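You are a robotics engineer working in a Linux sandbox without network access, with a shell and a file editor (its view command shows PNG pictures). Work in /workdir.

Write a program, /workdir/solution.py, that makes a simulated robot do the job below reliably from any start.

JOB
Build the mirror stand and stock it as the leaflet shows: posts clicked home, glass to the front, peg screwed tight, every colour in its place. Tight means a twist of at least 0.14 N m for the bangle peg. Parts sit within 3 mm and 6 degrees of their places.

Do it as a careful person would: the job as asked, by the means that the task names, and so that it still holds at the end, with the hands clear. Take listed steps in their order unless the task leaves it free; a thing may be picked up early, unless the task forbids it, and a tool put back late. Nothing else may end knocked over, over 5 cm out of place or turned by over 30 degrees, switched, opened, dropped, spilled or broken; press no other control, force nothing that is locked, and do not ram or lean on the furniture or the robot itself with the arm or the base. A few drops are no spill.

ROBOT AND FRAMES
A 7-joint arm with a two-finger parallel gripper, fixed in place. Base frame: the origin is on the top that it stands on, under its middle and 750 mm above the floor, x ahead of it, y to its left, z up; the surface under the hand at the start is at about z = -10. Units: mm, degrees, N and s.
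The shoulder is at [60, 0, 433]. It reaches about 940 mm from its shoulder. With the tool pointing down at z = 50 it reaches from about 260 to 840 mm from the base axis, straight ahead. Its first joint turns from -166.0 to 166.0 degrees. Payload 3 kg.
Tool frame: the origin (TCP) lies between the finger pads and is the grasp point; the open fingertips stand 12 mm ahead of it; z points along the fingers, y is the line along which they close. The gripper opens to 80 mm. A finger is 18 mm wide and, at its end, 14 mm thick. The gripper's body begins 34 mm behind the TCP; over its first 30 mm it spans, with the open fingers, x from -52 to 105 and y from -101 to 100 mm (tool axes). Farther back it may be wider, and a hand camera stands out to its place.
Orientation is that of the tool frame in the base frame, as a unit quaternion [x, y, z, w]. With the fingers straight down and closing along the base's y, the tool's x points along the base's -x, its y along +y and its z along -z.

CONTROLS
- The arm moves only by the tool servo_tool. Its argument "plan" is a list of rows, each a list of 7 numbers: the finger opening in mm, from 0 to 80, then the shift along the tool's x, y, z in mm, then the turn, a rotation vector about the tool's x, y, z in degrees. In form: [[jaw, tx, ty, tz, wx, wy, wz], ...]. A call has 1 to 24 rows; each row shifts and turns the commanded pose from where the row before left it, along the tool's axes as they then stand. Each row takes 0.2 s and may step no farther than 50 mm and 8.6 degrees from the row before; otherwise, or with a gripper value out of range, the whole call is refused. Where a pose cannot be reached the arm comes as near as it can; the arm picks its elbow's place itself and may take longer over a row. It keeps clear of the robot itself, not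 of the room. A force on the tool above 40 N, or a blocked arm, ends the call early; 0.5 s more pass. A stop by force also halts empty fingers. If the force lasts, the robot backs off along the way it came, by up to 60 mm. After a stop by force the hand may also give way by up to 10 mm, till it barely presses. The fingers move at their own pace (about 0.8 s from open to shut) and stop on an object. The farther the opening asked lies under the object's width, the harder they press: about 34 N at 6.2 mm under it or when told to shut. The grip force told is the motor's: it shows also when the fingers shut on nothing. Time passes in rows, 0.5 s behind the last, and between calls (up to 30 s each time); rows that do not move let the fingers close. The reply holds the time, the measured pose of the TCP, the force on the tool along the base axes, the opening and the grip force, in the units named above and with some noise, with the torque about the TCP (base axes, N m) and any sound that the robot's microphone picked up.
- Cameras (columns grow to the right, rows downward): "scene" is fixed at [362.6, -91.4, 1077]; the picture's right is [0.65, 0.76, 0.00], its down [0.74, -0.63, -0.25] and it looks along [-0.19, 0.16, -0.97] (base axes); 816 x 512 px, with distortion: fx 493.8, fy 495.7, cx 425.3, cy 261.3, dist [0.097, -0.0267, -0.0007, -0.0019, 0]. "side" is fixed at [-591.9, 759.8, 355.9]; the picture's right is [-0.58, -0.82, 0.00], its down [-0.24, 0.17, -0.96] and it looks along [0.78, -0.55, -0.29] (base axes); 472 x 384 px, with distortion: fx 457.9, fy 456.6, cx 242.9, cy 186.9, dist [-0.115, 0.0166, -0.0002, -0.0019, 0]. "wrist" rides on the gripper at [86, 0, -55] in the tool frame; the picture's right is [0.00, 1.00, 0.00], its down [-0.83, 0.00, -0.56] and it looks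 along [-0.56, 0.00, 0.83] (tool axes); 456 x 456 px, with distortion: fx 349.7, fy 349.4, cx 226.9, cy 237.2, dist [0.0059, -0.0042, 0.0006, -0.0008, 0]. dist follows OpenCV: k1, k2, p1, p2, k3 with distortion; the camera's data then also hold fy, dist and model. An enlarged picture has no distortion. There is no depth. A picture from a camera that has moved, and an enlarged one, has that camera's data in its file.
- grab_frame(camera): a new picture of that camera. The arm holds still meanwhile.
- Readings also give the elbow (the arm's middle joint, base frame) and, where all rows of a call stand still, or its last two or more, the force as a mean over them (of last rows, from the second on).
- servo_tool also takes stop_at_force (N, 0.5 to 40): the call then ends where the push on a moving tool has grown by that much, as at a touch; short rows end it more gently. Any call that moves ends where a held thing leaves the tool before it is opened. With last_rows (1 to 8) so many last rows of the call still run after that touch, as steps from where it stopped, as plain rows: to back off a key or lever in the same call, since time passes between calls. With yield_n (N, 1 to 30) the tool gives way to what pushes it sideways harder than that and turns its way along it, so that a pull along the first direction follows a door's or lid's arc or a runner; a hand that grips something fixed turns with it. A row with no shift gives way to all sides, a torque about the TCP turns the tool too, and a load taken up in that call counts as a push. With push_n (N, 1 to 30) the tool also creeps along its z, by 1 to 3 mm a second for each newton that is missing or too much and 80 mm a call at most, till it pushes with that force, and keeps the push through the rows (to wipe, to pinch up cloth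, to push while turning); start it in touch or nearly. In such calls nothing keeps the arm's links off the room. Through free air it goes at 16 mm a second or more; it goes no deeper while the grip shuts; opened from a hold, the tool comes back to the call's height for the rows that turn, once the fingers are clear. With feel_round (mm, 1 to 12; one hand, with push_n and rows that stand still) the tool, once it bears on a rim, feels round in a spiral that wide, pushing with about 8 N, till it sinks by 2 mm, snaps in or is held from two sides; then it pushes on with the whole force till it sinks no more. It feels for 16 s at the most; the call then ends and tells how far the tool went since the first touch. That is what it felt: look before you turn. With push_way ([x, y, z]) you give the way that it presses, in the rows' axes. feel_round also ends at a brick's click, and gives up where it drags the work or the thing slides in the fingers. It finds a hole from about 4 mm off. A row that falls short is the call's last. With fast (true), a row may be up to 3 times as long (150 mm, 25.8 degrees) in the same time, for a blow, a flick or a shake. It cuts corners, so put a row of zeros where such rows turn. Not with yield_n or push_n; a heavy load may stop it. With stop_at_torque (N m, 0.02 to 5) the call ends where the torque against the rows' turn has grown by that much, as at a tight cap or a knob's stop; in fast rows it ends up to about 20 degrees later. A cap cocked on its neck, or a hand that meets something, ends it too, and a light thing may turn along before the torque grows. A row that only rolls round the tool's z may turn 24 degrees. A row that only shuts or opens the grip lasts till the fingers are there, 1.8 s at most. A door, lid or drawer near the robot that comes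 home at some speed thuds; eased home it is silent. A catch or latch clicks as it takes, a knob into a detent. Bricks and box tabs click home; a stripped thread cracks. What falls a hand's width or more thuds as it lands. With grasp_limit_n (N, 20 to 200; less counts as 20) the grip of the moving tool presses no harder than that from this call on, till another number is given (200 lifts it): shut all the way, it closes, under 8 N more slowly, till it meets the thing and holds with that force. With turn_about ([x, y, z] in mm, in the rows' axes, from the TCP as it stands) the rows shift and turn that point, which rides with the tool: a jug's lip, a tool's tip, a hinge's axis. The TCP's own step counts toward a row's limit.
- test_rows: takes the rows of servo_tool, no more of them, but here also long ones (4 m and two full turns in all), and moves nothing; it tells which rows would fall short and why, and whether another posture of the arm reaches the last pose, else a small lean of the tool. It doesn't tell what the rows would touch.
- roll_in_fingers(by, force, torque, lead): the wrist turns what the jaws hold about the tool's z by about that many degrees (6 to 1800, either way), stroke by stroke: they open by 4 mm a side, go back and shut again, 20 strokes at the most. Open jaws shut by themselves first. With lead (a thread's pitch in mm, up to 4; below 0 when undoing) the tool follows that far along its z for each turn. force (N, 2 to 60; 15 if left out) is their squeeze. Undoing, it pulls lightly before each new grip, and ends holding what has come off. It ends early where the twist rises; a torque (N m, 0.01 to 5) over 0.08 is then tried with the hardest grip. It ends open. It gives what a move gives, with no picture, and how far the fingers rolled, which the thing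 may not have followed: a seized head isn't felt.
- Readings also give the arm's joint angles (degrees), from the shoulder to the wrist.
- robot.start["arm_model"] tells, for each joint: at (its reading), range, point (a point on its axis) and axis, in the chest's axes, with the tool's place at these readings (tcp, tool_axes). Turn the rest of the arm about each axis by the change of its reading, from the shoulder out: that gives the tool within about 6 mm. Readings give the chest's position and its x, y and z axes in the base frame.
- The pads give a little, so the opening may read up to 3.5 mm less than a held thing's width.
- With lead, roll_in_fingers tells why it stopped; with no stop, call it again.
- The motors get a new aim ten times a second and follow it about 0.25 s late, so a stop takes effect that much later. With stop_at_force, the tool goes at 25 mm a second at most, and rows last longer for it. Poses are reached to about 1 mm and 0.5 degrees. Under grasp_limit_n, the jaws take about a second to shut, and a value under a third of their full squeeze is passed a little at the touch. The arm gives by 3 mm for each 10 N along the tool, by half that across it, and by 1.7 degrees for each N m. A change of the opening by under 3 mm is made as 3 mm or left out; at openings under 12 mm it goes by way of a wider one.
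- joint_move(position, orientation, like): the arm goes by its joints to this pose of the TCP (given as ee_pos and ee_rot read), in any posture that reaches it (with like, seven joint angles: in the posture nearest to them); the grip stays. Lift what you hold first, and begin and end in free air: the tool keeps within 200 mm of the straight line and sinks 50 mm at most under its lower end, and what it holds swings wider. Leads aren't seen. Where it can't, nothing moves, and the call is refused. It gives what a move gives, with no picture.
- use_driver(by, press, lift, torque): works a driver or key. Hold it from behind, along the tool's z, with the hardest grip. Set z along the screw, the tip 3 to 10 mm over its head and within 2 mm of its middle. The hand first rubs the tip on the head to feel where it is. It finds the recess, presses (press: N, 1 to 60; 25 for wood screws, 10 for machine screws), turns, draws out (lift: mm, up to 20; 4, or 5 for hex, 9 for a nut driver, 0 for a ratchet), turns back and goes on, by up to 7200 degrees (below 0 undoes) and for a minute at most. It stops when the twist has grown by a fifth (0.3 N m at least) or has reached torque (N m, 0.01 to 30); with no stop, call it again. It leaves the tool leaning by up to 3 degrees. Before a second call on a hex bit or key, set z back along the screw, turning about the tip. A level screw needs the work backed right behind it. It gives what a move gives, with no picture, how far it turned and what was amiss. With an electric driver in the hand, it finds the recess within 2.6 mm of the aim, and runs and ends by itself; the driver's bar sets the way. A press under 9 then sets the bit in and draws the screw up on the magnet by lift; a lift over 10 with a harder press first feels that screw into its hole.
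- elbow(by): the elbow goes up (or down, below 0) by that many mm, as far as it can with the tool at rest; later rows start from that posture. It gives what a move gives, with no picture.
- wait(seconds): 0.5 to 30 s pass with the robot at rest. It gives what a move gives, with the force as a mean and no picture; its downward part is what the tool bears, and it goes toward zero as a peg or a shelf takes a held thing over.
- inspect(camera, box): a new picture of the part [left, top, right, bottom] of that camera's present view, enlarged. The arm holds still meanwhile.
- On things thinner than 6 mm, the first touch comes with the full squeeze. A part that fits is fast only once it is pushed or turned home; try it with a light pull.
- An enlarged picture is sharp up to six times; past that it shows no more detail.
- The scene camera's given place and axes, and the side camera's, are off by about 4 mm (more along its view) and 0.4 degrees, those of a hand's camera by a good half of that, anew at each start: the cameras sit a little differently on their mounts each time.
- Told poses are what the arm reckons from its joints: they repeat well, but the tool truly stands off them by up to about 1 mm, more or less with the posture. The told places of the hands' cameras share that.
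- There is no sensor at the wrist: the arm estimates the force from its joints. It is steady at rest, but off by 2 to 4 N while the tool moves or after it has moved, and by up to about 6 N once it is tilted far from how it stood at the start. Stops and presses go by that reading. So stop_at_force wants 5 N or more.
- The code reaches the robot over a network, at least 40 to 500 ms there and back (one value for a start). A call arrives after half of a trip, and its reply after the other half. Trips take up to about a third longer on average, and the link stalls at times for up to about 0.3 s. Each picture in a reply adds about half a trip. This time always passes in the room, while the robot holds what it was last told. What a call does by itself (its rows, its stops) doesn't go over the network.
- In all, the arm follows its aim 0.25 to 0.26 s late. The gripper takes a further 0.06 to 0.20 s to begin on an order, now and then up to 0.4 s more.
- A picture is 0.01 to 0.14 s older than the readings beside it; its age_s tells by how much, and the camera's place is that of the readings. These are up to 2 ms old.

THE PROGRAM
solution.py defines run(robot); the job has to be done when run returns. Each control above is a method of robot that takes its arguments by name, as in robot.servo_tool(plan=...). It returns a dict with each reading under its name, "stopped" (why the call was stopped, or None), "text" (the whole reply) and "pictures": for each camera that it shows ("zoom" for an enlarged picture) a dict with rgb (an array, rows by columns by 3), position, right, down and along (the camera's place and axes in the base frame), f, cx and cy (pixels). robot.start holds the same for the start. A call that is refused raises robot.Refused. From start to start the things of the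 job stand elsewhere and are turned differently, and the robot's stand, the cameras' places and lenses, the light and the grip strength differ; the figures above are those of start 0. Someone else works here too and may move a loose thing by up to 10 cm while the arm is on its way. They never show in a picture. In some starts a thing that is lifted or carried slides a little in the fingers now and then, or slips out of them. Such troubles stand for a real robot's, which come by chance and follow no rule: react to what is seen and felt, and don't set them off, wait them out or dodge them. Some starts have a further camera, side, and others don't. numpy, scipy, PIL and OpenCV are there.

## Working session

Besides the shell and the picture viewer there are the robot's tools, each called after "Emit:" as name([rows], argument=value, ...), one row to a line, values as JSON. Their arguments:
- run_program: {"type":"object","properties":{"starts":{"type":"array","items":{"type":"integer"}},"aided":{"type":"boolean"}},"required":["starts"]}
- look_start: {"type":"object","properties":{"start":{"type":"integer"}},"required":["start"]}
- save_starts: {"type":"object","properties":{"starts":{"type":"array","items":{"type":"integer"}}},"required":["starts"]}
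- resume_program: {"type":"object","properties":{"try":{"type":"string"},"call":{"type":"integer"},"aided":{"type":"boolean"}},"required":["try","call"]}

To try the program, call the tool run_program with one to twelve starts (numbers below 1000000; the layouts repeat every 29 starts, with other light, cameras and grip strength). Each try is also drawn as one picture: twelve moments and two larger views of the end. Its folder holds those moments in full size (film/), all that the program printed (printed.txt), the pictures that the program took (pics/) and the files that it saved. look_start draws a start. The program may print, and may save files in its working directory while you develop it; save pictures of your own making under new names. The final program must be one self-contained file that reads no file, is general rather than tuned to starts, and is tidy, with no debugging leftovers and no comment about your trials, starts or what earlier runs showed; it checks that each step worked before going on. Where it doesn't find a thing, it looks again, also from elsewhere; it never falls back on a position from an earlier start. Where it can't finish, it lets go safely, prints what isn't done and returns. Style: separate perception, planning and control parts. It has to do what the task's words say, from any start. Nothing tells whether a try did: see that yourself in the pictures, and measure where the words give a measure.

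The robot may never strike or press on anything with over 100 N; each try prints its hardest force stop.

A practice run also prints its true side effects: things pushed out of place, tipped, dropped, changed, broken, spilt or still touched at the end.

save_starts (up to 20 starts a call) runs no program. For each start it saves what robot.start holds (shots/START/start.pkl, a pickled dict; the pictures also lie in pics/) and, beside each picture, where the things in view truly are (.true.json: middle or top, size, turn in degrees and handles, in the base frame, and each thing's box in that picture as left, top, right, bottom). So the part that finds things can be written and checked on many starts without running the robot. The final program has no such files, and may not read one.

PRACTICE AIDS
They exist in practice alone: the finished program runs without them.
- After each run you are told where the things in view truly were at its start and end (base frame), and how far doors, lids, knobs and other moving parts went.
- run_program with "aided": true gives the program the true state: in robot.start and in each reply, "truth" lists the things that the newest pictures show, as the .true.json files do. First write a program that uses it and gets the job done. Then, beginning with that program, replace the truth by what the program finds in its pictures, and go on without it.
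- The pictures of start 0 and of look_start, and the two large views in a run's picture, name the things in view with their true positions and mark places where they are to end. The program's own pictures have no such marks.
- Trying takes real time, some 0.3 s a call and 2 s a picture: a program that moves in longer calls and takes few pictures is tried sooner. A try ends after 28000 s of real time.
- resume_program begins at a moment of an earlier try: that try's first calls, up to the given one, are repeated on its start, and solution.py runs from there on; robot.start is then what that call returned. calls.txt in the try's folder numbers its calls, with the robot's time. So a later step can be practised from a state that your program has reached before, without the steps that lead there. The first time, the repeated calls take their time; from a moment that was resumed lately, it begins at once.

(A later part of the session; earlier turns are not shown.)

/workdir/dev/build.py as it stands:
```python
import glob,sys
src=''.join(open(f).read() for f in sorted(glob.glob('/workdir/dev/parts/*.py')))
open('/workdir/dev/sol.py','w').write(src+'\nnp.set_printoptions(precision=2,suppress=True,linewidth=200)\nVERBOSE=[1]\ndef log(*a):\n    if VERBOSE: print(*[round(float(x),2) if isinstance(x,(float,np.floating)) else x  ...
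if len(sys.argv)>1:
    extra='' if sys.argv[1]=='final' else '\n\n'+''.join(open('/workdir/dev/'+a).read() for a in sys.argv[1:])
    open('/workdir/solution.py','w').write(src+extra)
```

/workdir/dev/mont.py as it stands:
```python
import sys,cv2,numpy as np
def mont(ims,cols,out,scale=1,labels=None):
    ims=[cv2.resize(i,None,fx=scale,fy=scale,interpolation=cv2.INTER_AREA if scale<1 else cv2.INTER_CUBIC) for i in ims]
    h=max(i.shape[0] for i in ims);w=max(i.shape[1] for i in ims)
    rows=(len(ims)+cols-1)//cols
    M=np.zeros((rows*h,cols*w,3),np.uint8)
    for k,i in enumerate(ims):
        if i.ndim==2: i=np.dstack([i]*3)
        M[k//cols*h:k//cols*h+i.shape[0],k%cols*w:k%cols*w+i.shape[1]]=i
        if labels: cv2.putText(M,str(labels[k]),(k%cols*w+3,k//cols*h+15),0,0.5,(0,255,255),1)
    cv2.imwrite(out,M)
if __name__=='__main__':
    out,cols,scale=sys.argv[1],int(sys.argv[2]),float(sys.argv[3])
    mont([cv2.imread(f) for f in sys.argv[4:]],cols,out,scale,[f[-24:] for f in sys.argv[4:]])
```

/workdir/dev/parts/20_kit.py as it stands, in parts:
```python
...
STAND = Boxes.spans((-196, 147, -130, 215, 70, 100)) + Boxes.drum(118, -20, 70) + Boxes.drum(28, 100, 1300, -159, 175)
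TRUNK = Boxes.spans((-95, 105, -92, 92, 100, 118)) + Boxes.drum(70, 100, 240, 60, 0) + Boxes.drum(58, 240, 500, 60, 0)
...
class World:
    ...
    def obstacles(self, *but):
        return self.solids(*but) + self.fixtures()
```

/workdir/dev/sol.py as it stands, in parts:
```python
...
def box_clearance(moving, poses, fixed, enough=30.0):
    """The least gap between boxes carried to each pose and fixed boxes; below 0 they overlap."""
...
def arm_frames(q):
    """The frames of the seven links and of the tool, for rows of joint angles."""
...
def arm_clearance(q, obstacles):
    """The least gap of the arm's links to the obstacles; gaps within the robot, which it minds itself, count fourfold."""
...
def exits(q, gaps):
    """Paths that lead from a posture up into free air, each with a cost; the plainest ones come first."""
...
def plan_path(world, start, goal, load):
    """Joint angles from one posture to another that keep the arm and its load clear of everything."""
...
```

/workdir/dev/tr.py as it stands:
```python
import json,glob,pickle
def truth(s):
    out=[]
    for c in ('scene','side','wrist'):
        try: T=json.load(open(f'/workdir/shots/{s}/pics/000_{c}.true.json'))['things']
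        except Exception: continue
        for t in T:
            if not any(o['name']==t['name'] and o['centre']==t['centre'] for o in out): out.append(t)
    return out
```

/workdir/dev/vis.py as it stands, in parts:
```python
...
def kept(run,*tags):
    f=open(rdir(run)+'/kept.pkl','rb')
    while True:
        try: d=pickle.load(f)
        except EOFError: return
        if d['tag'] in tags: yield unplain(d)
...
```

```bash
cd /workdir; cat dev/parts/50_plan.py dev/parts/52_plan2.py
```

```text
# ====================================================================== planning

SHOULDER = np.array([60.0, 0.0, 433.0])
ARM_LINKS = ((0, 0, 0), (0, -90, 0), (0, 90, 316), (82.5, 90, 0), (-82.5, -90, 384), (0, 90, 0), (88, 90, 0))
JOINT_SIGN = np.array([1, 1, 1, -1, 1, -1, 1.0])
JOINT_ZERO = np.array([0, 0, 0, 0, 0, 180, 0.0])
JOINT_RANGE = np.array([(-164, 164), (-99, 99), (-164, 164), (6, 174), (-164, 164), (-33, 179), (-209, 119.0)])
STRAIGHT_ELBOW = 27.0
ARM_BALLS = np.array([  # link, place on it, radius
    (1, 0, -150, 0, 62), (1, 0, 0, 70, 60), (0, 0, -70, 0, 60), (2, 0, 0, -80, 60), (2, 82, 55, 0, 56),
    (3, 0, 0, 55, 56), (3, -82, 80, 0, 58), (4, 0, 0, -220, 58), (4, 0, 50, -170, 45), (4, 0, 85, -110, 35),
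    (4, 0, 90, -55, 38), (4, 0, 82, 0, 50), (4, 0, 35, 0, 50), (4, 0, -8, 0, 52), (5, 45, 0, 0, 48),
    (5, 88, 40, 0, 50), (5, 88, -15, 0, 50)], float)
FOREARM = slice(7, None)


def arm_frames(q):
    """The frames of the seven links and of the tool, for rows of joint angles."""
    angle = np.radians(np.atleast_2d(q) * JOINT_SIGN + JOINT_ZERO)
    T, frames = pose(*SHOULDER), []
    spin = np.tile(np.eye(4), (len(angle), 1, 1))
    for (a, alpha, d), c, s in zip(ARM_LINKS, np.cos(angle).T, np.sin(angle).T):
        spin[:, 0, 0], spin[:, 0, 1], spin[:, 1, 0], spin[:, 1, 1], spin[:, 2, 3] = c, -s, s, c, d
        T = T @ (pose(a) @ turn(x=alpha)) @ spin
        frames.append(T)
    return np.stack(frames + [T @ pose(0, 0, 207, 180)], 1)


def solve_joints(targets, seeds, steps=14):
    """Joint angles near the seeds that reach the tool poses; NaN where none are found."""
    q = np.array(np.broadcast_to(seeds, (len(targets), 7)), float)
    lost = np.isnan(q).any(1)
    q[lost] = JOINT_RANGE.mean(1)
    low, high = JOINT_RANGE[:, 0] + 0.5, JOINT_RANGE[:, 1] - 0.5
    low[3] = STRAIGHT_ELBOW + 8
    free = np.ones_like(q)
    for _ in range(steps):
        F = arm_frames(q)
        twist_left = Rotation.from_matrix(targets[:, :3, :3] @ F[:, 7, :3, :3].transpose(0, 2, 1)).as_rotvec()
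        error = np.hstack([targets[:, :3, 3] - F[:, 7, :3, 3], 250 * twist_left])
        if norm(error).max() < 0.1:
            break
        axes = F[:, :7, :3, 2] * JOINT_SIGN[:, None]
        Jt = np.concatenate([np.cross(axes, F[:, 7:, :3, 3] - F[:, :7, :3, 3]), 250 * axes], 2)
        W = Jt * free[..., None]
        dq = np.degrees(W @ np.linalg.solve(Jt.transpose(0, 2, 1) @ W + 60 * np.eye(6), error[..., None]))[..., 0]
        wanted = q + dq / np.maximum(abs(dq).max(1, keepdims=True) / 25, 1)
        q = np.clip(wanted, low, high)
        free = np.where(q == wanted, 1.0, 0.01)
    q[lost | (norm(error) > 0.5)] = np.nan
    return q


def all_postures(targets):
    """Postures for each tool pose, found by putting the wrist at many places round the tool's axis."""
    z = targets[:, None, :3, 2]
    back = SHOULDER - targets[:, None, :3, 3] + 207 * z
    outward = -unit(back - z * (back * z).sum(2, keepdims=True))
    angle = np.radians(np.tile(np.arange(-120, 121, 5.0), 2))[:, None]
    x6 = outward * np.cos(angle) + np.cross(z, outward) * np.sin(angle)
    R6 = np.stack(np.broadcast_arrays(x6, -z, np.cross(z, x6)), 3)
    vx, vy, vz = np.moveaxis(((back + 88 * x6)[:, :, None] @ R6)[:, :, 0], 2, 0)  # the shoulder, from the wrist
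    x7 = (-targets[:, None, None, :3, 0] @ R6)[:, :, 0]
    upper, fore = np.hypot(316, 82.5), np.hypot(384, 82.5)
    with np.errstate(invalid="ignore"):
        bend = np.arccos((vx ** 2 + vy ** 2 + vz ** 2 - upper ** 2 - fore ** 2) / (2 * upper * fore))
        q4 = -bend - np.arctan2(82.5, 316) - np.arctan2(82.5, 384)
        along = -384 - 316 * np.cos(q4) + 82.5 * np.sin(q4)
        q6 = np.arctan2(vx, vy) + np.repeat((1, -1), len(angle) // 2) * np.arccos(along / np.hypot(vx, vy))
    q5 = np.arctan2(vz, vx * np.cos(q6) - vy * np.sin(q6))
    wrist = Rotation.from_euler("YZY", np.nan_to_num(np.stack([-q4, q5, -q6], 2)).reshape(-1, 3)).as_matrix()
    R3 = R6 @ (wrist @ turn(x=90)[:3, :3]).transpose(0, 2, 1).reshape(R6.shape)
    q = np.concatenate([np.stack([np.arctan2(s * R3[..., 1, 2], s * R3[..., 0, 2]),
                                  s * np.arccos(np.clip(R3[..., 2, 2], -1, 1)),
                                  np.arctan2(s * R3[..., 2, 1], -s * R3[..., 2, 0]),
                                  q4, q5, q6, np.arctan2(x7[..., 2], x7[..., 0])], 2) for s in (1, -1)], 1)
    middle = JOINT_RANGE.mean(1)
    return middle + wrap((np.degrees(q) - JOINT_ZERO) * JOINT_SIGN - middle)


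def posture_cost(q):
    """Grows as joints near their ends, the arm stretches or the elbow swings out."""
    room = np.minimum(q - JOINT_RANGE[:, 0], JOINT_RANGE[:, 1] - q)
    cost = (ramp(room, np.array([25, 20, 25, 8, 25, 20, 30]), 0) ** 2).sum(-1) * 2.5
    cost += 3 * ramp(q[..., 3] - STRAIGHT_ELBOW, 40, 5) ** 2 + (q[..., 2] / 90) ** 2 + (q[..., 4] / 150) ** 2
    return np.where((room > (3, 3, 3, 0.4, 3, 3, 5)).all(-1), cost, np.inf)


def arm_clearance(q, obstacles):
    """The least gap of the arm's links to the obstacles; gaps within the robot, which it minds itself, count fourfold."""
    q = np.atleast_2d(q)
    F = arm_frames(np.nan_to_num(q))
    links = F[:, ARM_BALLS[:, 0].astype(int)]
    balls = (links[..., :3, :3] @ ARM_BALLS[:, 1:4, None])[..., 0] + links[..., :3, 3]

    def gap(boxes, which):
        return (boxes.distance(balls[:, which].reshape(-1, 3)).reshape(len(q), -1) - ARM_BALLS[which, 4]).min(1)

    folded = norm(balls[:, :3, None] - balls[:, None, FOREARM]) - ARM_BALLS[:3, 4:] - ARM_BALLS[FOREARM, 4] - 18
    own = np.min([gap(STAND, slice(None)), gap(TRUNK, FOREARM), folded.min((1, 2)),
                  box_clearance(PALM, F[:, 7], STAND + TRUNK, 15.0)], 0)
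    least = np.minimum(4 * own, gap(obstacles, FOREARM))
    return np.where(np.isnan(q).any(1), -1.0, least)


def postures(targets, obstacles, least_gap=6.0):
    """The best posture for each tool pose, and its cost (infinite where there is none)."""
    options = all_postures(np.asarray(targets).reshape(-1, 4, 4))
    plain = posture_cost(options)
    order = plain.argsort(1)
    rows = np.arange(len(options))
    best, cost = np.full((len(rows), 7), np.nan), np.full(len(rows), np.inf)
    for rank in (0, 1, 2, 3, 5, 7, 10, 14, 19):
        k = np.flatnonzero(plain[rows, order[:, rank]] + 0.1 < cost)
        if not len(k):
            break
        q = options[k, order[k, rank]]
        gap = arm_clearance(q, obstacles)
        trial = np.where(gap > least_gap, plain[k, order[k, rank]] + 2 * ramp(gap, 45, least_gap) ** 2, np.inf)
        better = trial < cost[k]
        best[k[better]], cost[k[better]] = q[better], trial[better]
    return best, cost


HOVER = 18.0  # height over a seat's entry at which a part is clear of it
BACK = 60.0  # the hand comes and goes this far in a straight line


class Station:
    """A grasp on a part at some place: the tool's pose, posture and opening, and where the empty hand is clear."""

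    def __init__(self, grasp, tool, height, opening, way, q, cost):
        self.grasp, self.tool, self.height, self.opening, self.q, self.cost = grasp, tool, height, opening, q, cost
        self.clear = shifted(tool, way * BACK)


def slid(poses, by):
    poses = np.array(poses)
    poses[..., :3, 3] += by
    return poses


def swept_clearance(moving, poses, by, fixed, enough=3.0):
    stops = np.concatenate([slid(poses, by * t) for t in (0.12, 0.3, 0.52, 0.76, 1)])
    return box_clearance(moving, stops, fixed, enough).reshape(5, -1).min(0)


def finger_room(tools, width, seat, taking, own, others, fixtures):
    """For each tool pose the best height over the seat and finger opening, with a cost."""
    best = np.tile([np.inf, 0, 0], (len(tools), 1))
    spares = (9, 6, 4, 2.8) if taking else (5, 2.8)
    openings = [min(80, max(14, width + 2 * spare)) for spare in spares]
    fit = [box_clearance(finger_boxes(opening), tools, own, 2.0) > 0.2 for opening in openings]
    for height in np.unique(np.append(np.arange(0, seat.sink, 2.0), seat.sink)):
        at = slid(tools, UP * height)
        palm = np.zeros(len(at))
        hopeful = best[:, 0] > height / 12 + 0.15
        palm[hopeful] = box_clearance(PALM, at[hopeful], others, 12.0)
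        for spare, opening, fits in zip(spares, openings, fit):
            cost = 1.5 * ramp(palm, 12, 2) ** 2 + height / 12 + (6 / spare ** 2 if taking else 0.3 / spare)
            k = np.flatnonzero((palm > 2) & fits & (cost < best[:, 0]))
            fingers = finger_boxes(opening, width)
            gap, fixed = (box_clearance(fingers, at[k], boxes, 5.0) for boxes in (others, fixtures))
            cost = cost[k] + 0.8 * ramp(gap, 4, 0.5) ** 2 + ramp(fixed - gap, 0, 3)
            better = (gap > 0.5) & (cost < best[k, 0])
            best[k[better]] = np.column_stack([cost[better], np.tile((height, opening), (better.sum(), 1))])
    return best.T


def free_ways(tools, hand, own, others):
    """For each tool pose a direction in which the hand gets clear; NaN where there is none."""
    ways = np.full((len(tools), 3), np.nan)
    for up in (0, 1, 100, -0.3):
        k = np.flatnonzero(np.isnan(ways[:, 0]))
        way = unit(up * UP - tools[k, :3, 2])
        free = ((swept_clearance(hand, tools[k], way * BACK, others) > 0.5)
                & (swept_clearance(hand, tools[k], way * BACK, own) > -0.5))
        ways[k[free]] = way[free]
    return ways


def stations(world, part, seat, options, taking):
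    """The grasps with which a part can be taken from a seat, or let go there."""
    obstacles = world.obstacles(part)
    others = (obstacles + STAND).within(seat.T[:3, 3], 400)
    own = part.kind.shape.boxes.at(seat.T)
    found = []
    for width in {g.width for g in options}:
        group = np.array([g for g in options if g.width == width])
        tools = np.array([seat.T @ g.T for g in group])
        k = (tools[:, 2, 2] < 0.15) & (abs(tools[:, 2, 1]) < 0.4)
        group, tools = group[k], tools[k]
        costs, heights, openings = finger_room(tools, width, seat, taking, own, others, world.fixtures() + STAND)
        for opening in np.unique(openings[np.isfinite(costs)]):
            k = np.flatnonzero(np.isfinite(costs) & (openings == opening))
            at, rise = slid(tools[k], UP * heights[k, None]), UP * (seat.entry + HOVER - heights[k, None])
            ways = free_ways(at, PALM + finger_boxes(opening), own, others)
            free = ~np.isnan(ways[:, 0]) & (swept_clearance(PALM + finger_boxes(width), at, rise, others) > 0.5)
            if free.any():
                k, at, rise, ways = k[free], at[free], rise[free], ways[free]
                q, extra = postures_through(at, (ways * BACK, rise), obstacles)
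                extra += costs[k] + 3 * abs(at[:, 2, 1]) + [g.cost / 2 + world.mistrust(T) for g, T in zip(group[k], at)]
                found += [Station(*row) for row in zip(group[k], at, heights[k], openings[k], ways, q, extra)
                          if np.isfinite(row[-1])]
    return found


def postures_through(tools, shifts, obstacles):
    """Postures at the tool poses from which the arm can also go by each of the shifts, and their costs."""
    ends = [tools] + [slid(tools, by) for by in shifts]
    best, cost = np.full((len(tools), 7), np.nan), np.full(len(tools), np.inf)
    k = np.arange(len(tools))
    for first in ends:
        seed, least = postures(first[k], obstacles)
        k, seed, least = k[np.isfinite(least)], seed[np.isfinite(least)], least[np.isfinite(least)]
        if len(k):
            qs = [solve_joints(end[k], seed) for end in ends]
            trial = np.max([least] + [np.where(arm_clearance(q, obstacles) > 5, posture_cost(q), np.inf) for q in qs], 0)
            better = trial < cost[k]
            best[k[better]], cost[k[better]] = qs[0][better], trial[better]
            k = k[trial > least + 1]
        if not len(k):
            break
    return best, cost


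def cheapest_pair(takes, gives):
    cheapest = {s.grasp.family: s for s in sorted(gives, key=lambda s: -s.cost)}
    pairs = [(a.cost + cheapest[a.grasp.family].cost, a, cheapest[a.grasp.family])
             for a in takes if a.grasp.family in cheapest]
    return min(pairs, key=lambda pair: pair[0], default=(np.inf, None, None))


def related(kind, found):
    families = {s.grasp.family for s in found}
    return [g for g in kind.grasps if g.family in families]


def present_seat(part, T):
    """The seat that a part at T has to be lifted out of."""
    return Seat(T, part.kind.stand if T[2, 2] > 0.9 else 0.0)


def free_places(world, part, attitudes, near):
    """Seats on the table, tray or board where a part has room, handiest first."""
    places = [world.parts_tray @ pose(x, y) for x in (-70, 0, 70) for y in (-48, 0, 48)]
    places += [world.board @ pose(x, y, -BOARD_THICKNESS) for x in range(-550, 551, 100) for y in (-125, -215, -305)]
    places += [world.board @ pose(x, y) for x, y in ((-50, 12), (10, 12), (135, 20), (-140, 48), (0, 30))]
    places = np.array([T @ A for T in places for A in attitudes])
    room = box_clearance(part.kind.shape.boxes, slid(places, 12 * UP), world.obstacles(part) + STAND)
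    level = box_clearance(part.kind.shape.boxes.grown(1.0), slid(places, 3.5 * UP), world.fixtures())
    places = sorted(places[(room > 9) & (level > 0) & world.over_table(places[:, :3, 3])],
                    key=lambda T: abs(norm(T[:2, 3] - SHOULDER[:2]) - 430) + 0.3 * apart(T, near)[0])
    return [Seat(T, 0.0, 1.0) for T in places]


def resting_places(world, part, near):
    """Seats where a part can be stood upright in order to take it anew."""
    if part.name in BRUSH_STANDS:
        seats = [Seat(world.stock_tray @ pose(*xy), BRUSH_STAND_HEIGHT, 14.0) for xy in BRUSH_STANDS.values()]
        taken = [p.T[:3, 3] for p in world.parts.values() if p is not part and p.T is not None]
        return [seat for seat in seats if norm(np.array(taken) - seat.T[:3, 3]).min() > 15]
    if part.kind.stand:
        return []
    return free_places(world, part, [pose(yaw=a) for a in ((0,) if part.kind.round else (0, 45, 90, 135))], near)[:12]


DETOUR = 5.0  # the cost of setting a part down on its way


def plan_transfer(world, part, T, seat, gives):
    """How to take a part at T, and where to let go: at its seat, or first upright at a resting place."""
    kind = part.kind
    takes = stations(world, part, present_seat(part, T), kind.grasps, True)
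    best = (*cheapest_pair(takes, gives), seat)
    if takes and gives:
        least = DETOUR + min(s.cost for s in takes) + min(s.cost for s in gives)
        for rest in resting_places(world, part, T) if best[0] > least + 1.5 else ():
            cost, take, give = cheapest_pair(takes, stations(world, part, rest, related(kind, takes), False))
            if cost + DETOUR < best[0]:
                cost += DETOUR + cheapest_pair(stations(world, part, rest, related(kind, gives), True), gives)[0]
                best = min(best, (cost, take, give, rest), key=lambda plan: plan[0])
            if best[0] < least + 2.5:
                break
    return best, takes


def roll_range(tool, q, obstacles):
    """How far the hand is free to roll back and forth about its axis."""
    hand, limits = PALM + finger_boxes(56), []
    for angles in np.outer((-1, 1), np.arange(0, 121, 5.0)):
        free = box_clearance(hand, [tool @ pose(yaw=a) for a in angles], obstacles + STAND, 8.0) > 6
        free &= (q[6] + angles > JOINT_RANGE[6, 0] + 5) & (q[6] + angles < JOINT_RANGE[6, 1] - 5)
        limits.append(angles[max(np.cumprod(free).sum() - 1, 0)])
    return limits


def giving_stations(world, part, seat, options):
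    """The stations at a seat; at a thread the hand has to stand along it and have room for its strokes."""
    if not seat.threaded:
        return stations(world, part, seat, options, False)
    found = stations(world, part, seat, [g for g in options if g.lean < 3 and norm(g.T[:2, 3]) < 3], False)
    obstacles = world.obstacles(part).within(seat.T[:3, 3], 300)
    for station in found:
        station.cost += 100 / max(np.ptp(roll_range(station.tool, station.q, obstacles)), 1)
    return found


def plan_release(world, part, grasp, seat):
    """The best station at which a part can be let go as it is held, or None."""
    options = [Grasp(pose(yaw=a) @ grasp.T, grasp.width) for a in part.kind.turns]
    return min(giving_stations(world, part, seat, options), key=lambda station: station.cost, default=None)


def plan_poke(world, part):
    """The best station at which the shut fingers stand on top of an upright part, or None."""
    options = grasps([(0, 0, part.kind.height + 11, 0)], range(0, 360, 45), (0, 10, 20), 0)
    return min(stations(world, part, Seat(part.T), options, False), key=lambda station: station.cost, default=None)


def plan_move(world, part, seat):
    """The next move that brings a part toward its seat: (cost, station to take, station to give, seat)."""
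    gives = giving_stations(world, part, seat, part.kind.grasps)
    best, takes = plan_transfer(world, part, part.T, seat, gives)
    if takes and gives and best[0] > 3 * DETOUR and part.T[2, 2] < 0.5:
        lying = shifted(part.T, -part.middle)
        lying = raised(lying, -part.kind.shape.edges.at(lying).points[:, 2].min())
        for rest in free_places(world, part, [pose(yaw=a) @ lying for a in range(0, 360, 60)], part.T)[:18]:
            cost, take, give = cheapest_pair(takes, stations(world, part, rest, related(part.kind, takes), False))
            if cost + DETOUR < best[0]:
                cost += DETOUR + plan_transfer(world, part, rest.T, seat, gives)[0][0]
                if cost < best[0]:
                    return cost, take, give, rest
    return best


ROOMY = 18.0  # the gap kept on the way from place to place
ABOVE_LOOSE_THINGS = 140.0  # and the height over the table


def joint_line(a, b, step=3.0):
    return np.linspace(a, b, 2 + int(abs(b - a).max() / step))


def exits(q, gaps):
    """Paths that lead from a posture up into free air, each with a cost; the plainest ones come first."""
    tool = arm_frames(q)[0, 7]
    out = unit((tool[:3, 3] - SHOULDER) * (1, 1, 0))
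    side, back = np.cross(UP, out), -tool[:3, 2]
    least = min(4.0, gaps(q)[0] - 0.7)
    lengths = np.append([7, 14], np.arange(25.0, 330, 20))
    ways = [UP, UP + back, UP + 0.4 * out, UP - out, UP + side, UP - side, back, UP + out, UP - 3 * out,
            UP + 3 * side, UP - 3 * side, UP + 3 * out]
    for n, (lean, way) in enumerate(itertools.product((0, 0.15, -0.15), ways)):
        tools = np.array([turn(*side * lean * d) @ tool for d in lengths])
        tools[:, :3, 3] = tool[:3, 3] + unit(way) * lengths[:, None]
        path = np.vstack([q, solve_joints(tools, q)])
        gap = gaps(path)
        reached = np.cumprod((gap > least) & (abs(np.diff(path, axis=0, prepend=q[None])).max(1) < 30))
        found = [(lengths[k - 1] + 10 * n, path[:k + 1]) for k in (4, 6, 8, 11, 14, 18) if reached[k] and gap[k] > ROOMY]
        if n == 0 and gap[0] > ROOMY:
            found.insert(0, (0.0, path[:1]))
        for cost, path in found[::-2]:
            heading = yaw_of(shifted(arm_frames(path[-1])[0, 7], -SHOULDER), 3)
            high = np.array([np.clip(heading, -150, 110), -12, 0, 128, 0, 64, path[-1, 6]])
            onward = joint_line(path[-1], high)
            if gaps(onward).min() > ROOMY:
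                found.append((cost + 400, np.vstack([path, onward])))
        yield found


def plan_path(world, start, goal, load):
    """Joint angles from one posture to another that keep the arm and its load clear of everything."""
    obstacles = world.obstacles()
    corners = load.corners()

    def gaps(path):
        tools = arm_frames(np.nan_to_num(path))[:, 7]
        return np.minimum(box_clearance(load, tools, obstacles + STAND + TRUNK), arm_clearance(path, obstacles))

    def passable(path):
        tools = arm_frames(path)[:, 7]
        if norm(apply(tools[0], corners) - apply(tools[-1], corners)).max() < 40 and len(path) < 8:
            gap = gaps(path)
            return gap.min() > min(10, gap[0] - 1, gap[-1] - 1)
        lowest = (tools[:, 2, :3] @ corners.T + tools[:, 2, 3:]).min()
        return lowest > world.table + ABOVE_LOOSE_THINGS and gaps(path[::4]).min() > ROOMY and gaps(path).min() > ROOMY

    if passable(joint_line(start, goal)):
        return joint_line(start, goal)
    ups, downs = [], []
    for new_ups, new_downs in zip(exits(start, gaps), exits(goal, gaps)):
        pairs = [*itertools.product(new_ups, downs + new_downs), *itertools.product(ups, new_downs)]
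        for (_, up), (_, down) in sorted(pairs, key=lambda pair: pair[0][0] + pair[1][0]):
            across = joint_line(up[-1], down[-1])
            if passable(across):
                return np.vstack([up, across, down[::-1]])
        ups, downs = ups + new_ups, downs + new_downs
    return None


def comes_through(world, q, tools, planned):
    """Whether the arm, led by its tool alone, stays clear and ends in a posture about as good as the planned one."""
    path = [q]
    for tool in tools:
        path.append(solve_joints(tool[None], path[-1])[0])
    gaps = arm_clearance(np.array(path), world.obstacles())
    return gaps.min() > min(3, gaps[0] - 1) and posture_cost(path[-1]) < posture_cost(planned) + 1.2


def legs(world, path, load):
    """Splits a path into short swings by the joints and stretches where it is too tight for those."""
    tools = arm_frames(path)[:, 7]
    roomy = box_clearance(load, tools, world.obstacles() + STAND + TRUNK) > ROOMY

    def swings(a, b):
        share = np.append(0, np.cumsum(norm(np.diff(path[a:b + 1], axis=0))))[:, None]
        straight = arm_frames(path[a] + share / max(share[-1, 0], 1e-9) * (path[b] - path[a]))[:, 7]
        stray = abs((straight - tools[a:b + 1]) * (100, 100, 100, 1)).max()
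        return roomy[a:b + 1].all() and stray < 6 and abs(path[b] - path[a]).max() < 42

    a = 0
    while a < len(path) - 1:
        b, swing = a + 1, swings(a, a + 1)
        while b < len(path) - 1 and (swings(a, b + 1) if swing else not swings(b, b + 1)):
            b += 1
        yield path[a:b + 1], swing
        a = b


def plan_view(world, now, points, distance, earlier=(), slant=20.0, load=Boxes(), ignore=()):
    """A posture from which the wrist camera sees the points, unlike the earlier camera poses."""
    target = points.mean(0)
    obstacles = world.obstacles()
    options = [(tilt, d, pose(*target, yaw) @ DOWN @ turn(y=34 - tilt) @ CAMERA @ pose(z=-d))
               for yaw in range(0, 360, 20) for tilt in (-15, 0, 15, 30, 42) for d in distance * np.array([1, 1.3])]
    cameras = np.array([C for _, _, C in options])
    cameras[:, :3, 3] = target - cameras[:, :3, 2] * np.array([d for _, d, _ in options])[:, None]
    tools = cameras @ inv(CAMERA)
    q, cost = postures(tools, obstacles, 25.0)
    cost[box_clearance(PALM + finger_boxes(80) + load, tools, obstacles + STAND, 40.0) < 35] = np.inf
    cost += [abs(tilt - slant) / 25 + 3 * (d / distance - 1) for tilt, d, _ in options]
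    blinds = world.obstacles(*ignore).grown(-1.0) + STAND + TRUNK
    for k in np.flatnonzero(np.isfinite(cost)):
        cost[k] += 5 * blinds.hide(points, cameras[k, :3, 3]).mean() + abs(q[k] - now).max() / 150
        cost[k] += sum(3 * ramp(norm(rotvec(inv(C) @ cameras[k])), 80, 0)
                       + 2 * ramp(angle_between(C[:3, 2], cameras[k, :3, 2]), 30, 0) for C in earlier)
    return q[cost.argmin()] if np.isfinite(cost.min()) else None
```

```bash
cd /workdir; cat dev/parts/60_control.py; sed -n 1,266p dev/parts/10_geom.py
```

```text
# ======================================================================= control


class Setback(Exception):
    """A step did not work out; the job may try it again."""


class Moved(Setback):
    """A thing is not where the plan has it."""


class Arm:
    """The robot's controls in terms of poses, with its latest readings."""

    def __init__(self, robot):
        self.robot, self.reading = robot, robot.start
        self.lenses = robot.start["pictures"]
        self.jaw = 80.0
        self.calibration, self.cast = Calibration(), None
        self.sounds = ""
        self.aim = self.told  # the commanded pose, from which the rows go on

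    def call(self, control, **arguments):
        try:
            reply = getattr(self.robot, control)(**arguments)
        except self.robot.Refused as refusal:
            raise Setback(f"{control} was refused: {refusal}") from refusal
        if "ee_pos" in reply:
            self.reading = reply
        self.sounds += str(reply.get("heard", ""))
        return reply

    @property
    def told(self):
        T = pose(*self.reading["ee_pos"])
        T[:3, :3] = Rotation.from_quat(self.reading["ee_rot"]).as_matrix()
        return T

    @property
    def tool(self):
        return self.calibration.correction(self.joints) @ self.told

    @property
    def joints(self):
        return np.array(self.reading["joint angles"], float)

    @property
    def width(self):
        return self.reading["grip_width"]

    @property
    def force(self):
        return np.array(self.reading.get("mean force", self.reading["force"]), float)

    def rows(self, poses):
        steps = [inv(a) @ b for a, b in zip(poses, poses[1:])]
        return [[float(v) for v in (self.jaw, *S[:3, 3], *rotvec(S))] for S in steps]

    def reaches(self, poses):
        """Whether the tool can be led through the poses from the present posture."""
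        some = np.array(poses)[np.linspace(0, len(poses) - 1, min(len(poses), 24)).astype(int)]
        some = inv(self.calibration.correction(self.joints)) @ some
        reply = self.call("test_rows", plan=self.rows([self.aim, *some]))
        return "row" not in str(reply.get("would fall short", ""))

    def move(self, *poses, step=40.0, **options):
        """Moves the tool in straight lines; tells whether something stopped it."""
        points = [self.aim]
        for goal in inv(self.calibration.correction(self.joints)) @ np.array(poses):
            n = 1 + int(max(np.divide(apart(points[-1], goal), (step, 8.0))))
            points += [blend(points[-1], goal, k / n) for k in range(1, n + 1)]
        for k in range(0, len(points) - 1, 24):
            part = points[k:k + 25]
            stopped = self.call("servo_tool", plan=self.rows(part), **options)["stopped"]
            self.aim = part[-1]
            if stopped:
                passed = [blend(a, b, t) for a, b in zip(part, part[1:]) for t in np.linspace(0, 1, 200 // len(part))]
                self.aim = min(passed, key=lambda T: np.hypot(*apart(T, self.told)))
            if "measured" in str(stopped) or max(np.divide(apart(self.aim, self.told), (5.0, 1.5))) > 1:
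                log('offset', self.told[:3, 3] - self.aim[:3, 3], rotvec(inv(self.aim) @ self.told))
                self.aim = self.told
            self.aim = shifted(self.aim, (self.told - self.aim)[:3, 3] / 2)  # half of a miss is taken to be lasting
            if stopped:
                return True
        return False

    def nudge(self, by, **options):
        return self.move(shifted(self.calibration.correction(self.joints) @ self.aim, by), **options)

    def set_jaw(self, opening, **options):
        self.jaw = float(opening)
        self.call("servo_tool", plan=[[self.jaw, 0, 0, 0, 0, 0, 0]] * 3, **options)

    def take_posture(self, q):
        """Goes to a posture by the joints; tells whether the robot agreed to."""
        T = arm_frames(q)[0, 7]
        try:
            reply = self.call("joint_move", position=T[:3, 3].tolist(),
                              orientation=Rotation.from_matrix(T[:3, :3]).as_quat().tolist(), like=q.tolist())
        except Setback:
            return False
        self.aim = self.told
        if reply["stopped"]:
            raise Setback("the arm was stopped on its way")
        return True

    def follow(self, path):
        """Leads the tool along a joint path."""
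        tools = arm_frames(path + self.calibration.bias)[:, 7]
        marks = [0]
        for k in range(1, len(path) - 1):
            if max(np.divide(apart(tools[marks[-1]], tools[k + 1]), (44, 8))) > 1:
                marks.append(k)
        if self.move(*tools[marks[1:] + [-1]], step=48.0):
            raise Setback("the arm was stopped on its way")

    def look(self, points, margin=8.0):
        """An enlarged wrist picture of some points and a margin round them."""
        lens = self.lenses["wrist"]
        size = lens["rgb"].shape[0]
        p = apply(inv(self.tool @ self.calibration.camera), points)
        depth = np.maximum(p[:, 2:], 20)
        uv, pad = (lens["cx"], lens["cy"]) + lens["f"] * p[:, :2] / depth, lens["f"] * margin / depth
        low, high = np.clip((uv - pad).min(0), 0, size), np.clip((uv + pad).max(0), 0, size)
        side = int(np.clip((high - low).max(), size / 5, size))
        left, top = (int(v) for v in np.clip((low + high - side) / 2, 0, size - side))
        reply = self.call("inspect", camera="wrist", box=[left, top, left + side, top + side])
        view = View(reply["pictures"]["zoom"], self.joints, self.cast)
        self.calibration.place(view)
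        view.blinds = finger_boxes(self.width).grown(0.5).at(view.tool) + STAND + TRUNK
        return view

    def overview(self, camera):
        """A camera's whole view."""
        height, width = self.lenses[camera]["rgb"].shape[:2]
        return View(self.call("inspect", camera=camera, box=[0, 0, width, height])["pictures"]["zoom"])
"""Builds the mirror stand and stocks it in the order of its leaflet.

The parts of this file: geometry helpers, the kit's shapes, perception (edge and
colour fits of those shapes), planning (kinematics, clearances, grasps), control
(moves and fits) and the job.  Lengths are in mm, angles in degrees, and poses
are 4 x 4 matrices in the robot's base frame.
"""
import copy
import functools
import itertools

import cv2
import numpy as np
from scipy import ndimage, optimize
from scipy.spatial.transform import Rotation

# ============================================================== geometry helpers

UP = np.array([0.0, 0.0, 1.0])


def pose(x=0.0, y=0.0, z=0.0, yaw=0.0):
    c, s = np.cos(np.radians(yaw)), np.sin(np.radians(yaw))
    return np.array([[c, -s, 0, x], [s, c, 0, y], [0, 0, 1, z], [0, 0, 0, 1.0]])


def turn(x=0.0, y=0.0, z=0.0):
    """The pose that turns by a rotation vector."""
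    T = np.eye(4)
    T[:3, :3] = cv2.Rodrigues(np.radians([x, y, z]))[0]
    return T


def twist(v):
    """The pose of a shift v[:3] and a rotation vector v[3:]."""
    T = turn(*v[3:6])
    T[:3, 3] = v[:3]
    return T


def inv(T):
    I = np.eye(4)
    I[:3, :3] = T[:3, :3].T
    I[:3, 3] = -T[:3, :3].T @ T[:3, 3]
    return I


def apply(T, points):
    return np.asarray(points, float) @ T[:3, :3].T + T[:3, 3]


def shifted(T, by):
    S = T.copy()
    S[:3, 3] += by
    return S


def raised(T, dz):
    return shifted(T, (0, 0, dz))


def rotvec(T):
    return np.degrees(Rotation.from_matrix(T[:3, :3]).as_rotvec())


def yaw_of(T, axis=0):
    return np.degrees(np.arctan2(T[1, axis], T[0, axis]))


def wrap(angle, period=360.0):
    return (angle + period / 2) % period - period / 2


def ramp(value, zero, one):
    return np.clip((value - zero) / (one - zero), 0, 1)


def norm(v):
    return np.linalg.norm(v, axis=-1)


def unit(v):
    return v / np.maximum(norm(v), 1e-9)[..., None]


def angle_between(a, b):
    return np.degrees(np.arccos(np.clip(np.dot(a, b), -1, 1)))


def blend(A, B, t):
    """The pose a fraction t of the way from A to B."""
    T = A @ turn(*rotvec(inv(A) @ B) * t)
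    T[:3, 3] = A[:3, 3] + t * (B[:3, 3] - A[:3, 3])
    return T


def apart(A, B):
    """The distance and the angle between two poses."""
    return norm(A[:3, 3] - B[:3, 3]), norm(rotvec(inv(A) @ B))


class Boxes:
    """A set of oriented boxes: their poses and half sizes."""

    def __init__(self, poses=(), halves=()):
        self.T = np.asarray(poses, float).reshape(-1, 4, 4)
        self.half = np.asarray(halves, float).reshape(-1, 3)

    @classmethod
    def spans(cls, *spans):
        """Upright boxes from (x0, x1, y0, y1, z0, z1) each."""
        s = np.array(spans, float).reshape(-1, 3, 2)
        return cls([pose(*c) for c in s.mean(2)], abs(s[..., 1] - s[..., 0]) / 2)

    @classmethod
    def drum(cls, r, z0, z1, x=0.0, y=0.0):
        """Four boxes that make an octagon round an upright cylinder."""
        return cls([pose(x, y, (z0 + z1) / 2, a) for a in (0, 45, 90, 135)],
                   [(r, 0.415 * r, (z1 - z0) / 2)] * 4)

    def __add__(self, other):
        return Boxes(np.concatenate([self.T, other.T]), np.concatenate([self.half, other.half]))

    def at(self, T):
        return Boxes(T @ self.T, self.half)

    def grown(self, by):
        return Boxes(self.T, np.maximum(self.half + by, 0.01))

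    def corners(self):
        signs = np.array(list(itertools.product((-1, 1), repeat=3)))
        local = self.half[:, None] * signs
        return (local @ self.T[:, :3, :3].transpose(0, 2, 1) + self.T[:, None, :3, 3]).reshape(-1, 3)

    def local(self, points):
        return (points[None] - self.T[:, None, :3, 3]) @ self.T[:, :3, :3]

    def distance(self, points):
        """Each point's distance to the nearest box."""
        if not len(self.T):
            return np.full(len(points), np.inf)
        return norm(np.maximum(abs(self.local(points)) - self.half[:, None], 0)).min(0)

    def within(self, point, radius):
        keep = norm(np.maximum(abs(self.local(point[None])[:, 0]) - self.half, 0)) < radius
        return Boxes(self.T[keep], self.half[keep])

    def front(self, points, eye):
        """On the way from each point to an eye, the share after which the last box is left behind (0 if there is none)."""
        p = self.local(points)
        d = self.local(eye[None]) - p
        d = np.where(abs(d) < 1e-9, 1e-9, d)
        a, b = (-self.half[:, None] - p) / d, (self.half[:, None] - p) / d
        enter, leave = np.minimum(a, b).max(2), np.maximum(a, b).min(2)
        return np.where((enter < leave) & (enter < 1), leave, 0).max(0, initial=0)

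    def hide(self, points, eye):
        return self.front(points, eye) > 0


def box_clearance(moving, poses, fixed, enough=30.0):
    """The least gap between boxes carried to each pose and fixed boxes; below 0 they overlap."""
    poses = np.asarray(poses).reshape(-1, 4, 4)
    gaps = np.full(len(poses), enough)
    for T, half in zip(moving.T, moving.half):
        A = poses @ T
        near = norm(np.maximum(abs(fixed.local(A[:, :3, 3])) - fixed.half[:, None], 0)) - norm(half) < gaps
        j, i = np.nonzero(near & (gaps > -5))
        Ra = A[i, :3, :3].transpose(0, 2, 1)
        R, t = Ra @ fixed.T[j, :3, :3], (Ra @ (fixed.T[j, :3, 3] - A[i, :3, 3])[..., None])[..., 0]
        other = fixed.half[j]
        gap = np.maximum((abs(t) - half - (abs(R) * other[:, None]).sum(2)).max(1),
                         (abs((t[..., None] * R).sum(1)) - other - (abs(R) * half[:, None]).sum(1)).max(1))
        k = gap < gaps[i]
        axes = unit(np.cross(np.eye(3)[None, :, None], R[k].transpose(0, 2, 1)[:, None]).reshape(-1, 9, 3) + 1e-7)
        across = abs((axes * t[k, None]).sum(2)) - abs(axes) @ half - (abs(axes @ R[k]) * other[k, None]).sum(2)
        np.minimum.at(gaps, i[k], np.maximum(gap[k], across.max(1)))
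    return gaps


class Edges:
    """Sample points on a shape's edges.

    A row holds a point, the edge's direction, the normals of its two faces, whether it
    only shows as an outline, and the radius to which it is rounded.
    """

    def __init__(self, rows=()):
        self.rows = np.asarray(rows, float).reshape(-1, 14)
        self.points = self.rows[:, :3]

    def __add__(self, other):
        return Edges(np.vstack([self.rows, other.rows]))

    def at(self, T):
        rows = self.rows.copy()
        rows[:, :12] = (rows[:, :12].reshape(-1, 3) @ T[:3, :3].T).reshape(-1, 12)
        rows[:, :3] += T[:3, 3]
        return Edges(rows)

    def rounded(self, radius):
        return Edges(np.column_stack([self.rows[:, :13], np.full(len(self.rows), radius)]))

    def outline(self):
        return Edges(np.column_stack([self.rows[:, :12], np.ones(len(self.rows)), self.rows[:, 13]]))

    def facing(self, eye):
        """The rows of the edges that face an eye, with each point where its rounding makes it show."""
        a, b = (((eye - self.points) * self.rows[:, k:k + 3]).sum(1) > 0 for k in (6, 9))
        shown = np.where(self.rows[:, 12] > 0, a ^ b, a | b)
        rows = self.rows[shown]
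        outward = rows[:, 6:9] + rows[:, 9:12]
        grazed = unit(np.cross(rows[:, 3:6], eye - rows[:, :3]))
        grazed *= np.sign((grazed * outward).sum(1, keepdims=True))
        normal = np.where((a ^ b)[shown, None], grazed, unit(outward))
        rows[:, :3] += rows[:, 13:] * (normal - 2 * outward / (outward ** 2).sum(1, keepdims=True))
        return rows

    @classmethod
    def line(cls, a, b, n1=UP, n2=UP, step=3.0, smooth=False, trim=1.0):
        a, b = np.asarray(a, float), np.asarray(b, float)
        length, d = norm(b - a), unit(b - a)
        trim = min(trim, length / 4)
        n = max(1, round((length - 2 * trim) / step), 0 if smooth else min(6, round(length)))
        along = trim + (np.arange(n) + 0.5) * (length - 2 * trim) / n
        return cls([[*(a + t * d), *d, *n1, *n2, smooth, 0] for t in along])

    @classmethod
    def rectangle(cls, hx, hy, z, face=UP, hole=False, step=3.0, trim=1.0):
        """The rim of a level face, or of a hole in one."""
        out = cls()
        for n, h, w in (((1, 0), hx, hy), ((0, 1), hy, hx), ((-1, 0), hx, hy), ((0, -1), hy, hx)):
            n = np.array([*n, 0.0])
            mid, d = n * h + UP * z, np.cross(UP, n) * w
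            out += cls.line(mid - d, mid + d, face, face if hole else n, step, trim=trim)
        return out

    @classmethod
    def block(cls, hx, hy, z0, z1, step=3.0):
        out = cls.rectangle(hx, hy, z1, step=step) + cls.rectangle(hx, hy, z0, -UP, step=step)
        for sx, sy in itertools.product((-1, 1), repeat=2):
            out += cls.line((sx * hx, sy * hy, z0), (sx * hx, sy * hy, z1), (sx, 0, 0), (0, sy, 0),
                            step * 1.5, smooth=True)
        return out

    @classmethod
    def circle(cls, r, z, n1=(0, 1), n2=(0, 1), step=3.0, smooth=False):
        """A level circle; the faces' normals are given as (outward, upward)."""
        n = max(10, round(2 * np.pi * r / step))
        angles = np.arange(n) * 2 * np.pi / n
        return cls([[r * c, r * s, z, -s, c, 0, n1[0] * c, n1[0] * s, n1[1], n2[0] * c, n2[0] * s, n2[1], smooth, 0]
                    for c, s in zip(np.cos(angles), np.sin(angles))])

    @classmethod
    def lathe(cls, profile, step=3.0, soft=()):
        """A turned solid from its (radius, height) profile; corners listed in soft show no crease."""
        p = np.array(profile, float)
        normals = [(0, -1)] + [tuple(unit(np.array([d[1], -d[0]]))) for d in np.diff(p, axis=0)] + [(0, 1)]
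        parts = [cls.circle(r, z, normals[k], normals[k + 1], step, k in soft) for k, (r, z) in enumerate(p)]
        c, s = np.cos(np.radians(5)), np.sin(np.radians(5))
        rib = cls()
        for (r0, z0), (r1, z1), (nr, nz) in zip(p, p[1:], normals[1:]):
            if z1 - z0 > 2:
                rib += cls.line((r0, 0, z0), (r1, 0, z1), (nr * c, nr * s, nz), (nr * c, -nr * s, nz), step, True, 0.5)
        parts += [rib.at(pose(yaw=a)) for a in range(0, 360, 10)]
        return cls(np.vstack([part.rows for part in parts]))
```

```bash
cd /workdir/dev; cat vis.py; ls *.py *.sh; cat plant.py
```

```text
from sol import *
from mont import mont
import pickle,json,glob
def load_pic(path):
    d=json.load(open(path[:-4]+'.json'));d['rgb']=cv2.imread(path)[...,::-1];return d
def draw(view,items,s=1,trust=None):
    im=cv2.resize(np.ascontiguousarray(view.rgb[...,::-1]).astype(np.uint8),None,fx=s,fy=s,interpolation=cv2.INTER_CUBIC)
    for shape,T in items:
        rows=shape.visible(apply(inv(T),view.eye))
        for u,v in (view.project(apply(T,rows[:,:3]))+.5)*s-.5:
            if abs(u)<5000 and abs(v)<5000: cv2.circle(im,(int(u*16),int(v*16)),12,(0,255,0),-1,cv2.LINE_AA,4)
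    return im
def ortho(view,T,x0,x1,y0,y1,res,grid=10):
    xs=np.arange(x0,x1,res);ys=np.arange(y1,y0,-res);X,Y=np.meshgrid(xs,ys)
    im=sample(view.rgb,view.project(apply(T,np.dstack([X,Y,0*X]))))[...,::-1]
    im=np.ascontiguousarray(255*(im/255)**.75).astype(np.uint8)
    if grid:
      o=im.copy()
      for g in np.arange(np.ceil(x0/grid)*grid,x1,grid):
        u=int(round((g-x0)/res));cv2.line(o,(u,0),(u,9999),(0,255,0),1)
      for g in np.arange(np.ceil(y0/grid)*grid,y1,grid):
        u=int(round((y1-g)/res));cv2.line(o,(0,u),(9999,u),(0,255,0),1)
      im=cv2.addWeighted(im,.75,o,.25,0)
      for g in np.arange(np.ceil(x0/grid)*grid,x1,grid): cv2.putText(im,'%g'%g,(int((g-x0)/res)+1,10),0,.33,(0,255,255))
      for g in np.arange(np.ceil(y0/grid)*grid,y1,grid): cv2.putText(im,'%g'%g,(0,int((y1-g)/res)-1),0,.33,(0,255,255))
    return im
def revive(d,mount=None):
    v=View.__new__(View);v.__dict__.update(d);v.blinds=Boxes();v._edge_maps={}
    if mount is not None: v.T=v.told@mount
    return v
def unplain(o):
    if isinstance(o,list): return [unplain(x) for x in o]
    if not isinstance(o,dict): return o
    if '_b' in o: return Boxes(o['T'],o['half'])
    if '_s' in o: return Shape(Edges(np.pad(o['rows'],((0,0),(0,14-o['rows'].shape[1])))),unplain(o['boxes']))
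    if '_v' in o:
        t=o['told'];v=View(dict(right=t[:3,0],down=t[:3,1],along=t[:3,2],position=t[:3,3],f=o['f'],cx=o['centre'][0],cy=o['centre'][1],rgb=cv2.imdecode(o['png'],1)))
        v.T=o['T'];v.tool=o.get('tool');v.joints=o.get('joints');v.blinds=unplain(o['blinds']);return v
    if '_w' in o:
        W=World();W.__dict__.update(o['f'])
        for k,v in o['p'].items(): W.parts[k].__dict__.update(v)
        return W
    return {k:unplain(v) for k,v in o.items()}
def rdir(run):
    r,_,s=str(run).partition('.')
    return glob.glob(f'/workdir/runs/{int(r):03d}_start{s or "*"}')[0]
def kept(run,*tags):
    f=open(rdir(run)+'/kept.pkl','rb')
    while True:
        try: d=pickle.load(f)
        except EOFError: return
        if d['tag'] in tags: yield unplain(d)
def calls(run):
    f=open(rdir(run)+'/calls.pkl','rb')
    while True:
        try: yield pickle.load(f)
        except EOFError: return
build.py
c1.py
data.py
dbg.py
dev.py
ed.py
f1.py
f2.py
kin0.py
l1.py
l2.py
lay.py
m1.py
m2.py
m3.py
m4.py
meas.py
mont.py
ov.py
p.sh
pl.sh
plant.py
shapefit.py
sol.py
t1.py
t2.py
t3.py
t4.py
t5.py
t6.py
t7.py
tr.py
vis.py
x1.py
x2.py
x3.py
from vis import *
from tr import truth
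import time,sys
LAY=pickle.load(open('/workdir/dev/lay.pkl','rb'))
def truth_pose(t,kind):
    c=t['centre'];lying=t['tilt']>30
    if not lying: return pose(*c,t['yaw'])@pose(z=-kind.height/2)
    y=t['yaw']-(90 if 'brush' in t['name'] else 0)
    return pose(*c,y)@turn(y=t['tilt'])@pose(z=-kind.height/2)
def world_of(s):
    W=World();T=truth(s);d={t['name']:t for t in T};z=d['mirror']['foot_top_z'][0]
    B,A,S=[t.copy() for t in LAY[s]];B[2,3]=z-6+BOARD_THICKNESS
    W.room=W.board=B;W.parts_tray=truth_pose(d['mirror'],MIRROR)@pose(0,-95);W.stock_tray=truth_pose(d['white blusher brush'],BLUSHER_BRUSH)@pose(20,-90);W.stock_tray[2,3]=z
    W.leaflet=B@pose(0,158,-21)@turn(x=-30)
    posts=iter(['second post','first post'])
    for t in T:
        p=W.parts[next(posts) if 'post' in t['name'] else t['name']];p.T=truth_pose(t,p.kind)
    return W
def seats(W): return {n:W.seat(W.parts[n]) for st in STEPS for n in st}
if __name__=='__main__':
  for s in map(int,sys.argv[1:]):
    W=world_of(s);t0=time.time();out=[];S=seats(W)
    for step in map(list,STEPS):
      while step:
        plans=[]
        for n in step:
            p=W.parts[n];opt=[g for g in p.kind.grasps if g.lean<1 or 'peg' not in n]
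            plans.append((plan_move(W,p,S[n]),n,opt))
            if plans[-1][0][0]<6: break
        (c,a,b,to),n,opt=min(plans,key=lambda x:x[0][0]);step.remove(n);p=W.parts[n];seat=S[n]
        if a is None: out.append(f"**{n[:12]}:T{len(stations(W,p,present_seat(p,p.T),p.kind.grasps,True))}G{len(giving_stations(W,p,seat,p.kind.grasps))}")
        elif c>6: out.append(f"{n[:8]}:{c:.0f}/l{a.grasp.lean:.0f}"+('/RE' if to is not seat else ''))
        p.T=seat.T
    print(s,round(time.time()-t0),' '.join(out),flush=True)
```

```bash
cd /workdir/dev; cat > np1.py <<'EOF'
from vis import *
import sys,time
np.set_printoptions(precision=1,suppress=True,linewidth=200)
for run in sys.argv[1:]:
  for d in kept(run,'nopath'):
    W,a,b,load=d['world'],d['a'],d['b'],d['load']
    ob=W.obstacles()
    def gaps(path):
        tools = arm_frames(np.nan_to_num(path))[:, 7]
        return np.minimum(box_clearance(load, tools, ob + STAND + TRUNK), arm_clearance(path, ob))
    t=time.time()
    ea=[len(x) for x in exits(a,gaps)];eb=[len(x) for x in exits(b,gaps)]
    print(run,d['n'],'a',a,arm_frames(a)[0,7,:3,3],gaps(a),sum(ea),'\n     b',b,arm_frames(b)[0,7,:3,3],gaps(b),sum(eb),plan_path(W,a,b,load) is not None,round(time.time()-t,1))
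EOF
python3 build.py; python3 np1.py 27.2 27.8 27.17
```

```text
27.2 494 a [ -89.9   43.9   25.2  121.3   10.4   55.5 -151.3] [ 316.2 -344.9   82.5] [17.6] 232 
     b [  -2.8   24.6  -29.   167.1  121.    59.5 -182.1] [306.6 -84.3  97.7] [16.] 5 False 2.5
27.2 524 a [-69.5  33.4  18.4 148.2  26.2 -11.4 -52.9] [ 317.9 -346.4   82.3] [16.6] 222 
     b [  28.9   24.6  -30.   159.5  136.3   16.9 -134. ] [307.9 -83.2  98.5] [2.1] 13 False 2.9
27.2 622 a [-64.1  41.8   2.4 116.3  22.5  64.1  14.1] [ 318.  -348.7   81.7] [17.2] 213 
     b [-43.3  21.7   4.9 165.5 118.6  46.4 -10. ] [306.4 -84.   97.7] [17.] 2 False 2.3
27.2 643 a [ -86.7   38.    24.2  129.6    9.5   40.  -146.8] [ 318.1 -349.3   82.7] [18.1] 242 
     b [   3.5   20.6  -26.7  164.   111.9   41.4 -178.1] [307.1 -84.1  98.1] [9.4] 6 False 2.5
27.8 533 a [ -84.    45.2   26.4  119.     4.5   58.9 -151.2] [ 350.3 -316.9   83.2] [12.8] 211 
     b [   2.5   24.7  -29.6  166.7  122.6   59.6 -180.9] [317.8 -69.8  97.9] [17.] 6 False 2.4
27.8 553 a [ -71.1   31.5   18.4  143.1    0.2   12.7 -121.2] [ 349.  -314.4   82.8] [12.4] 213 
     b [  32.2   24.9  -29.7  158.6  135.5   16.3 -131.9] [319.  -68.7  98.7] [2.1] 13 False 2.8
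27.8 640 a [-53.7  38.3  -3.4 123.9  39.6  59.3  13.7] [ 349.6 -305.4   82.9] [18.3] 224 
     b [-36.9  21.6   3.1 165.  119.7  46.9  -8.8] [317.1 -70.5  97.9] [14.1] 3 False 2.3
27.17 356 a [-23.7  25.9 -13.  162.2  -1.1 -12.2  49.6] [ 323.8 -225.7   94.1] [2.9] 89 
     b [ 65.5  17.7 -28.1 163.4 141.4   5.1 -95.1] [273.5  57.8 126.8] [14.] 8 False 1.8
27.17 458 a [ 92.6  14.6 -57.9 173.7  98.7  12.3 -56.3] [271.5  21.4 143.7] [30.] 3 
     b [-43.8  11.    1.6 169.1  64.6  -0.3  77.6] [ 200.1 -233.9  136.2] [30.] 90 False 2.3
```

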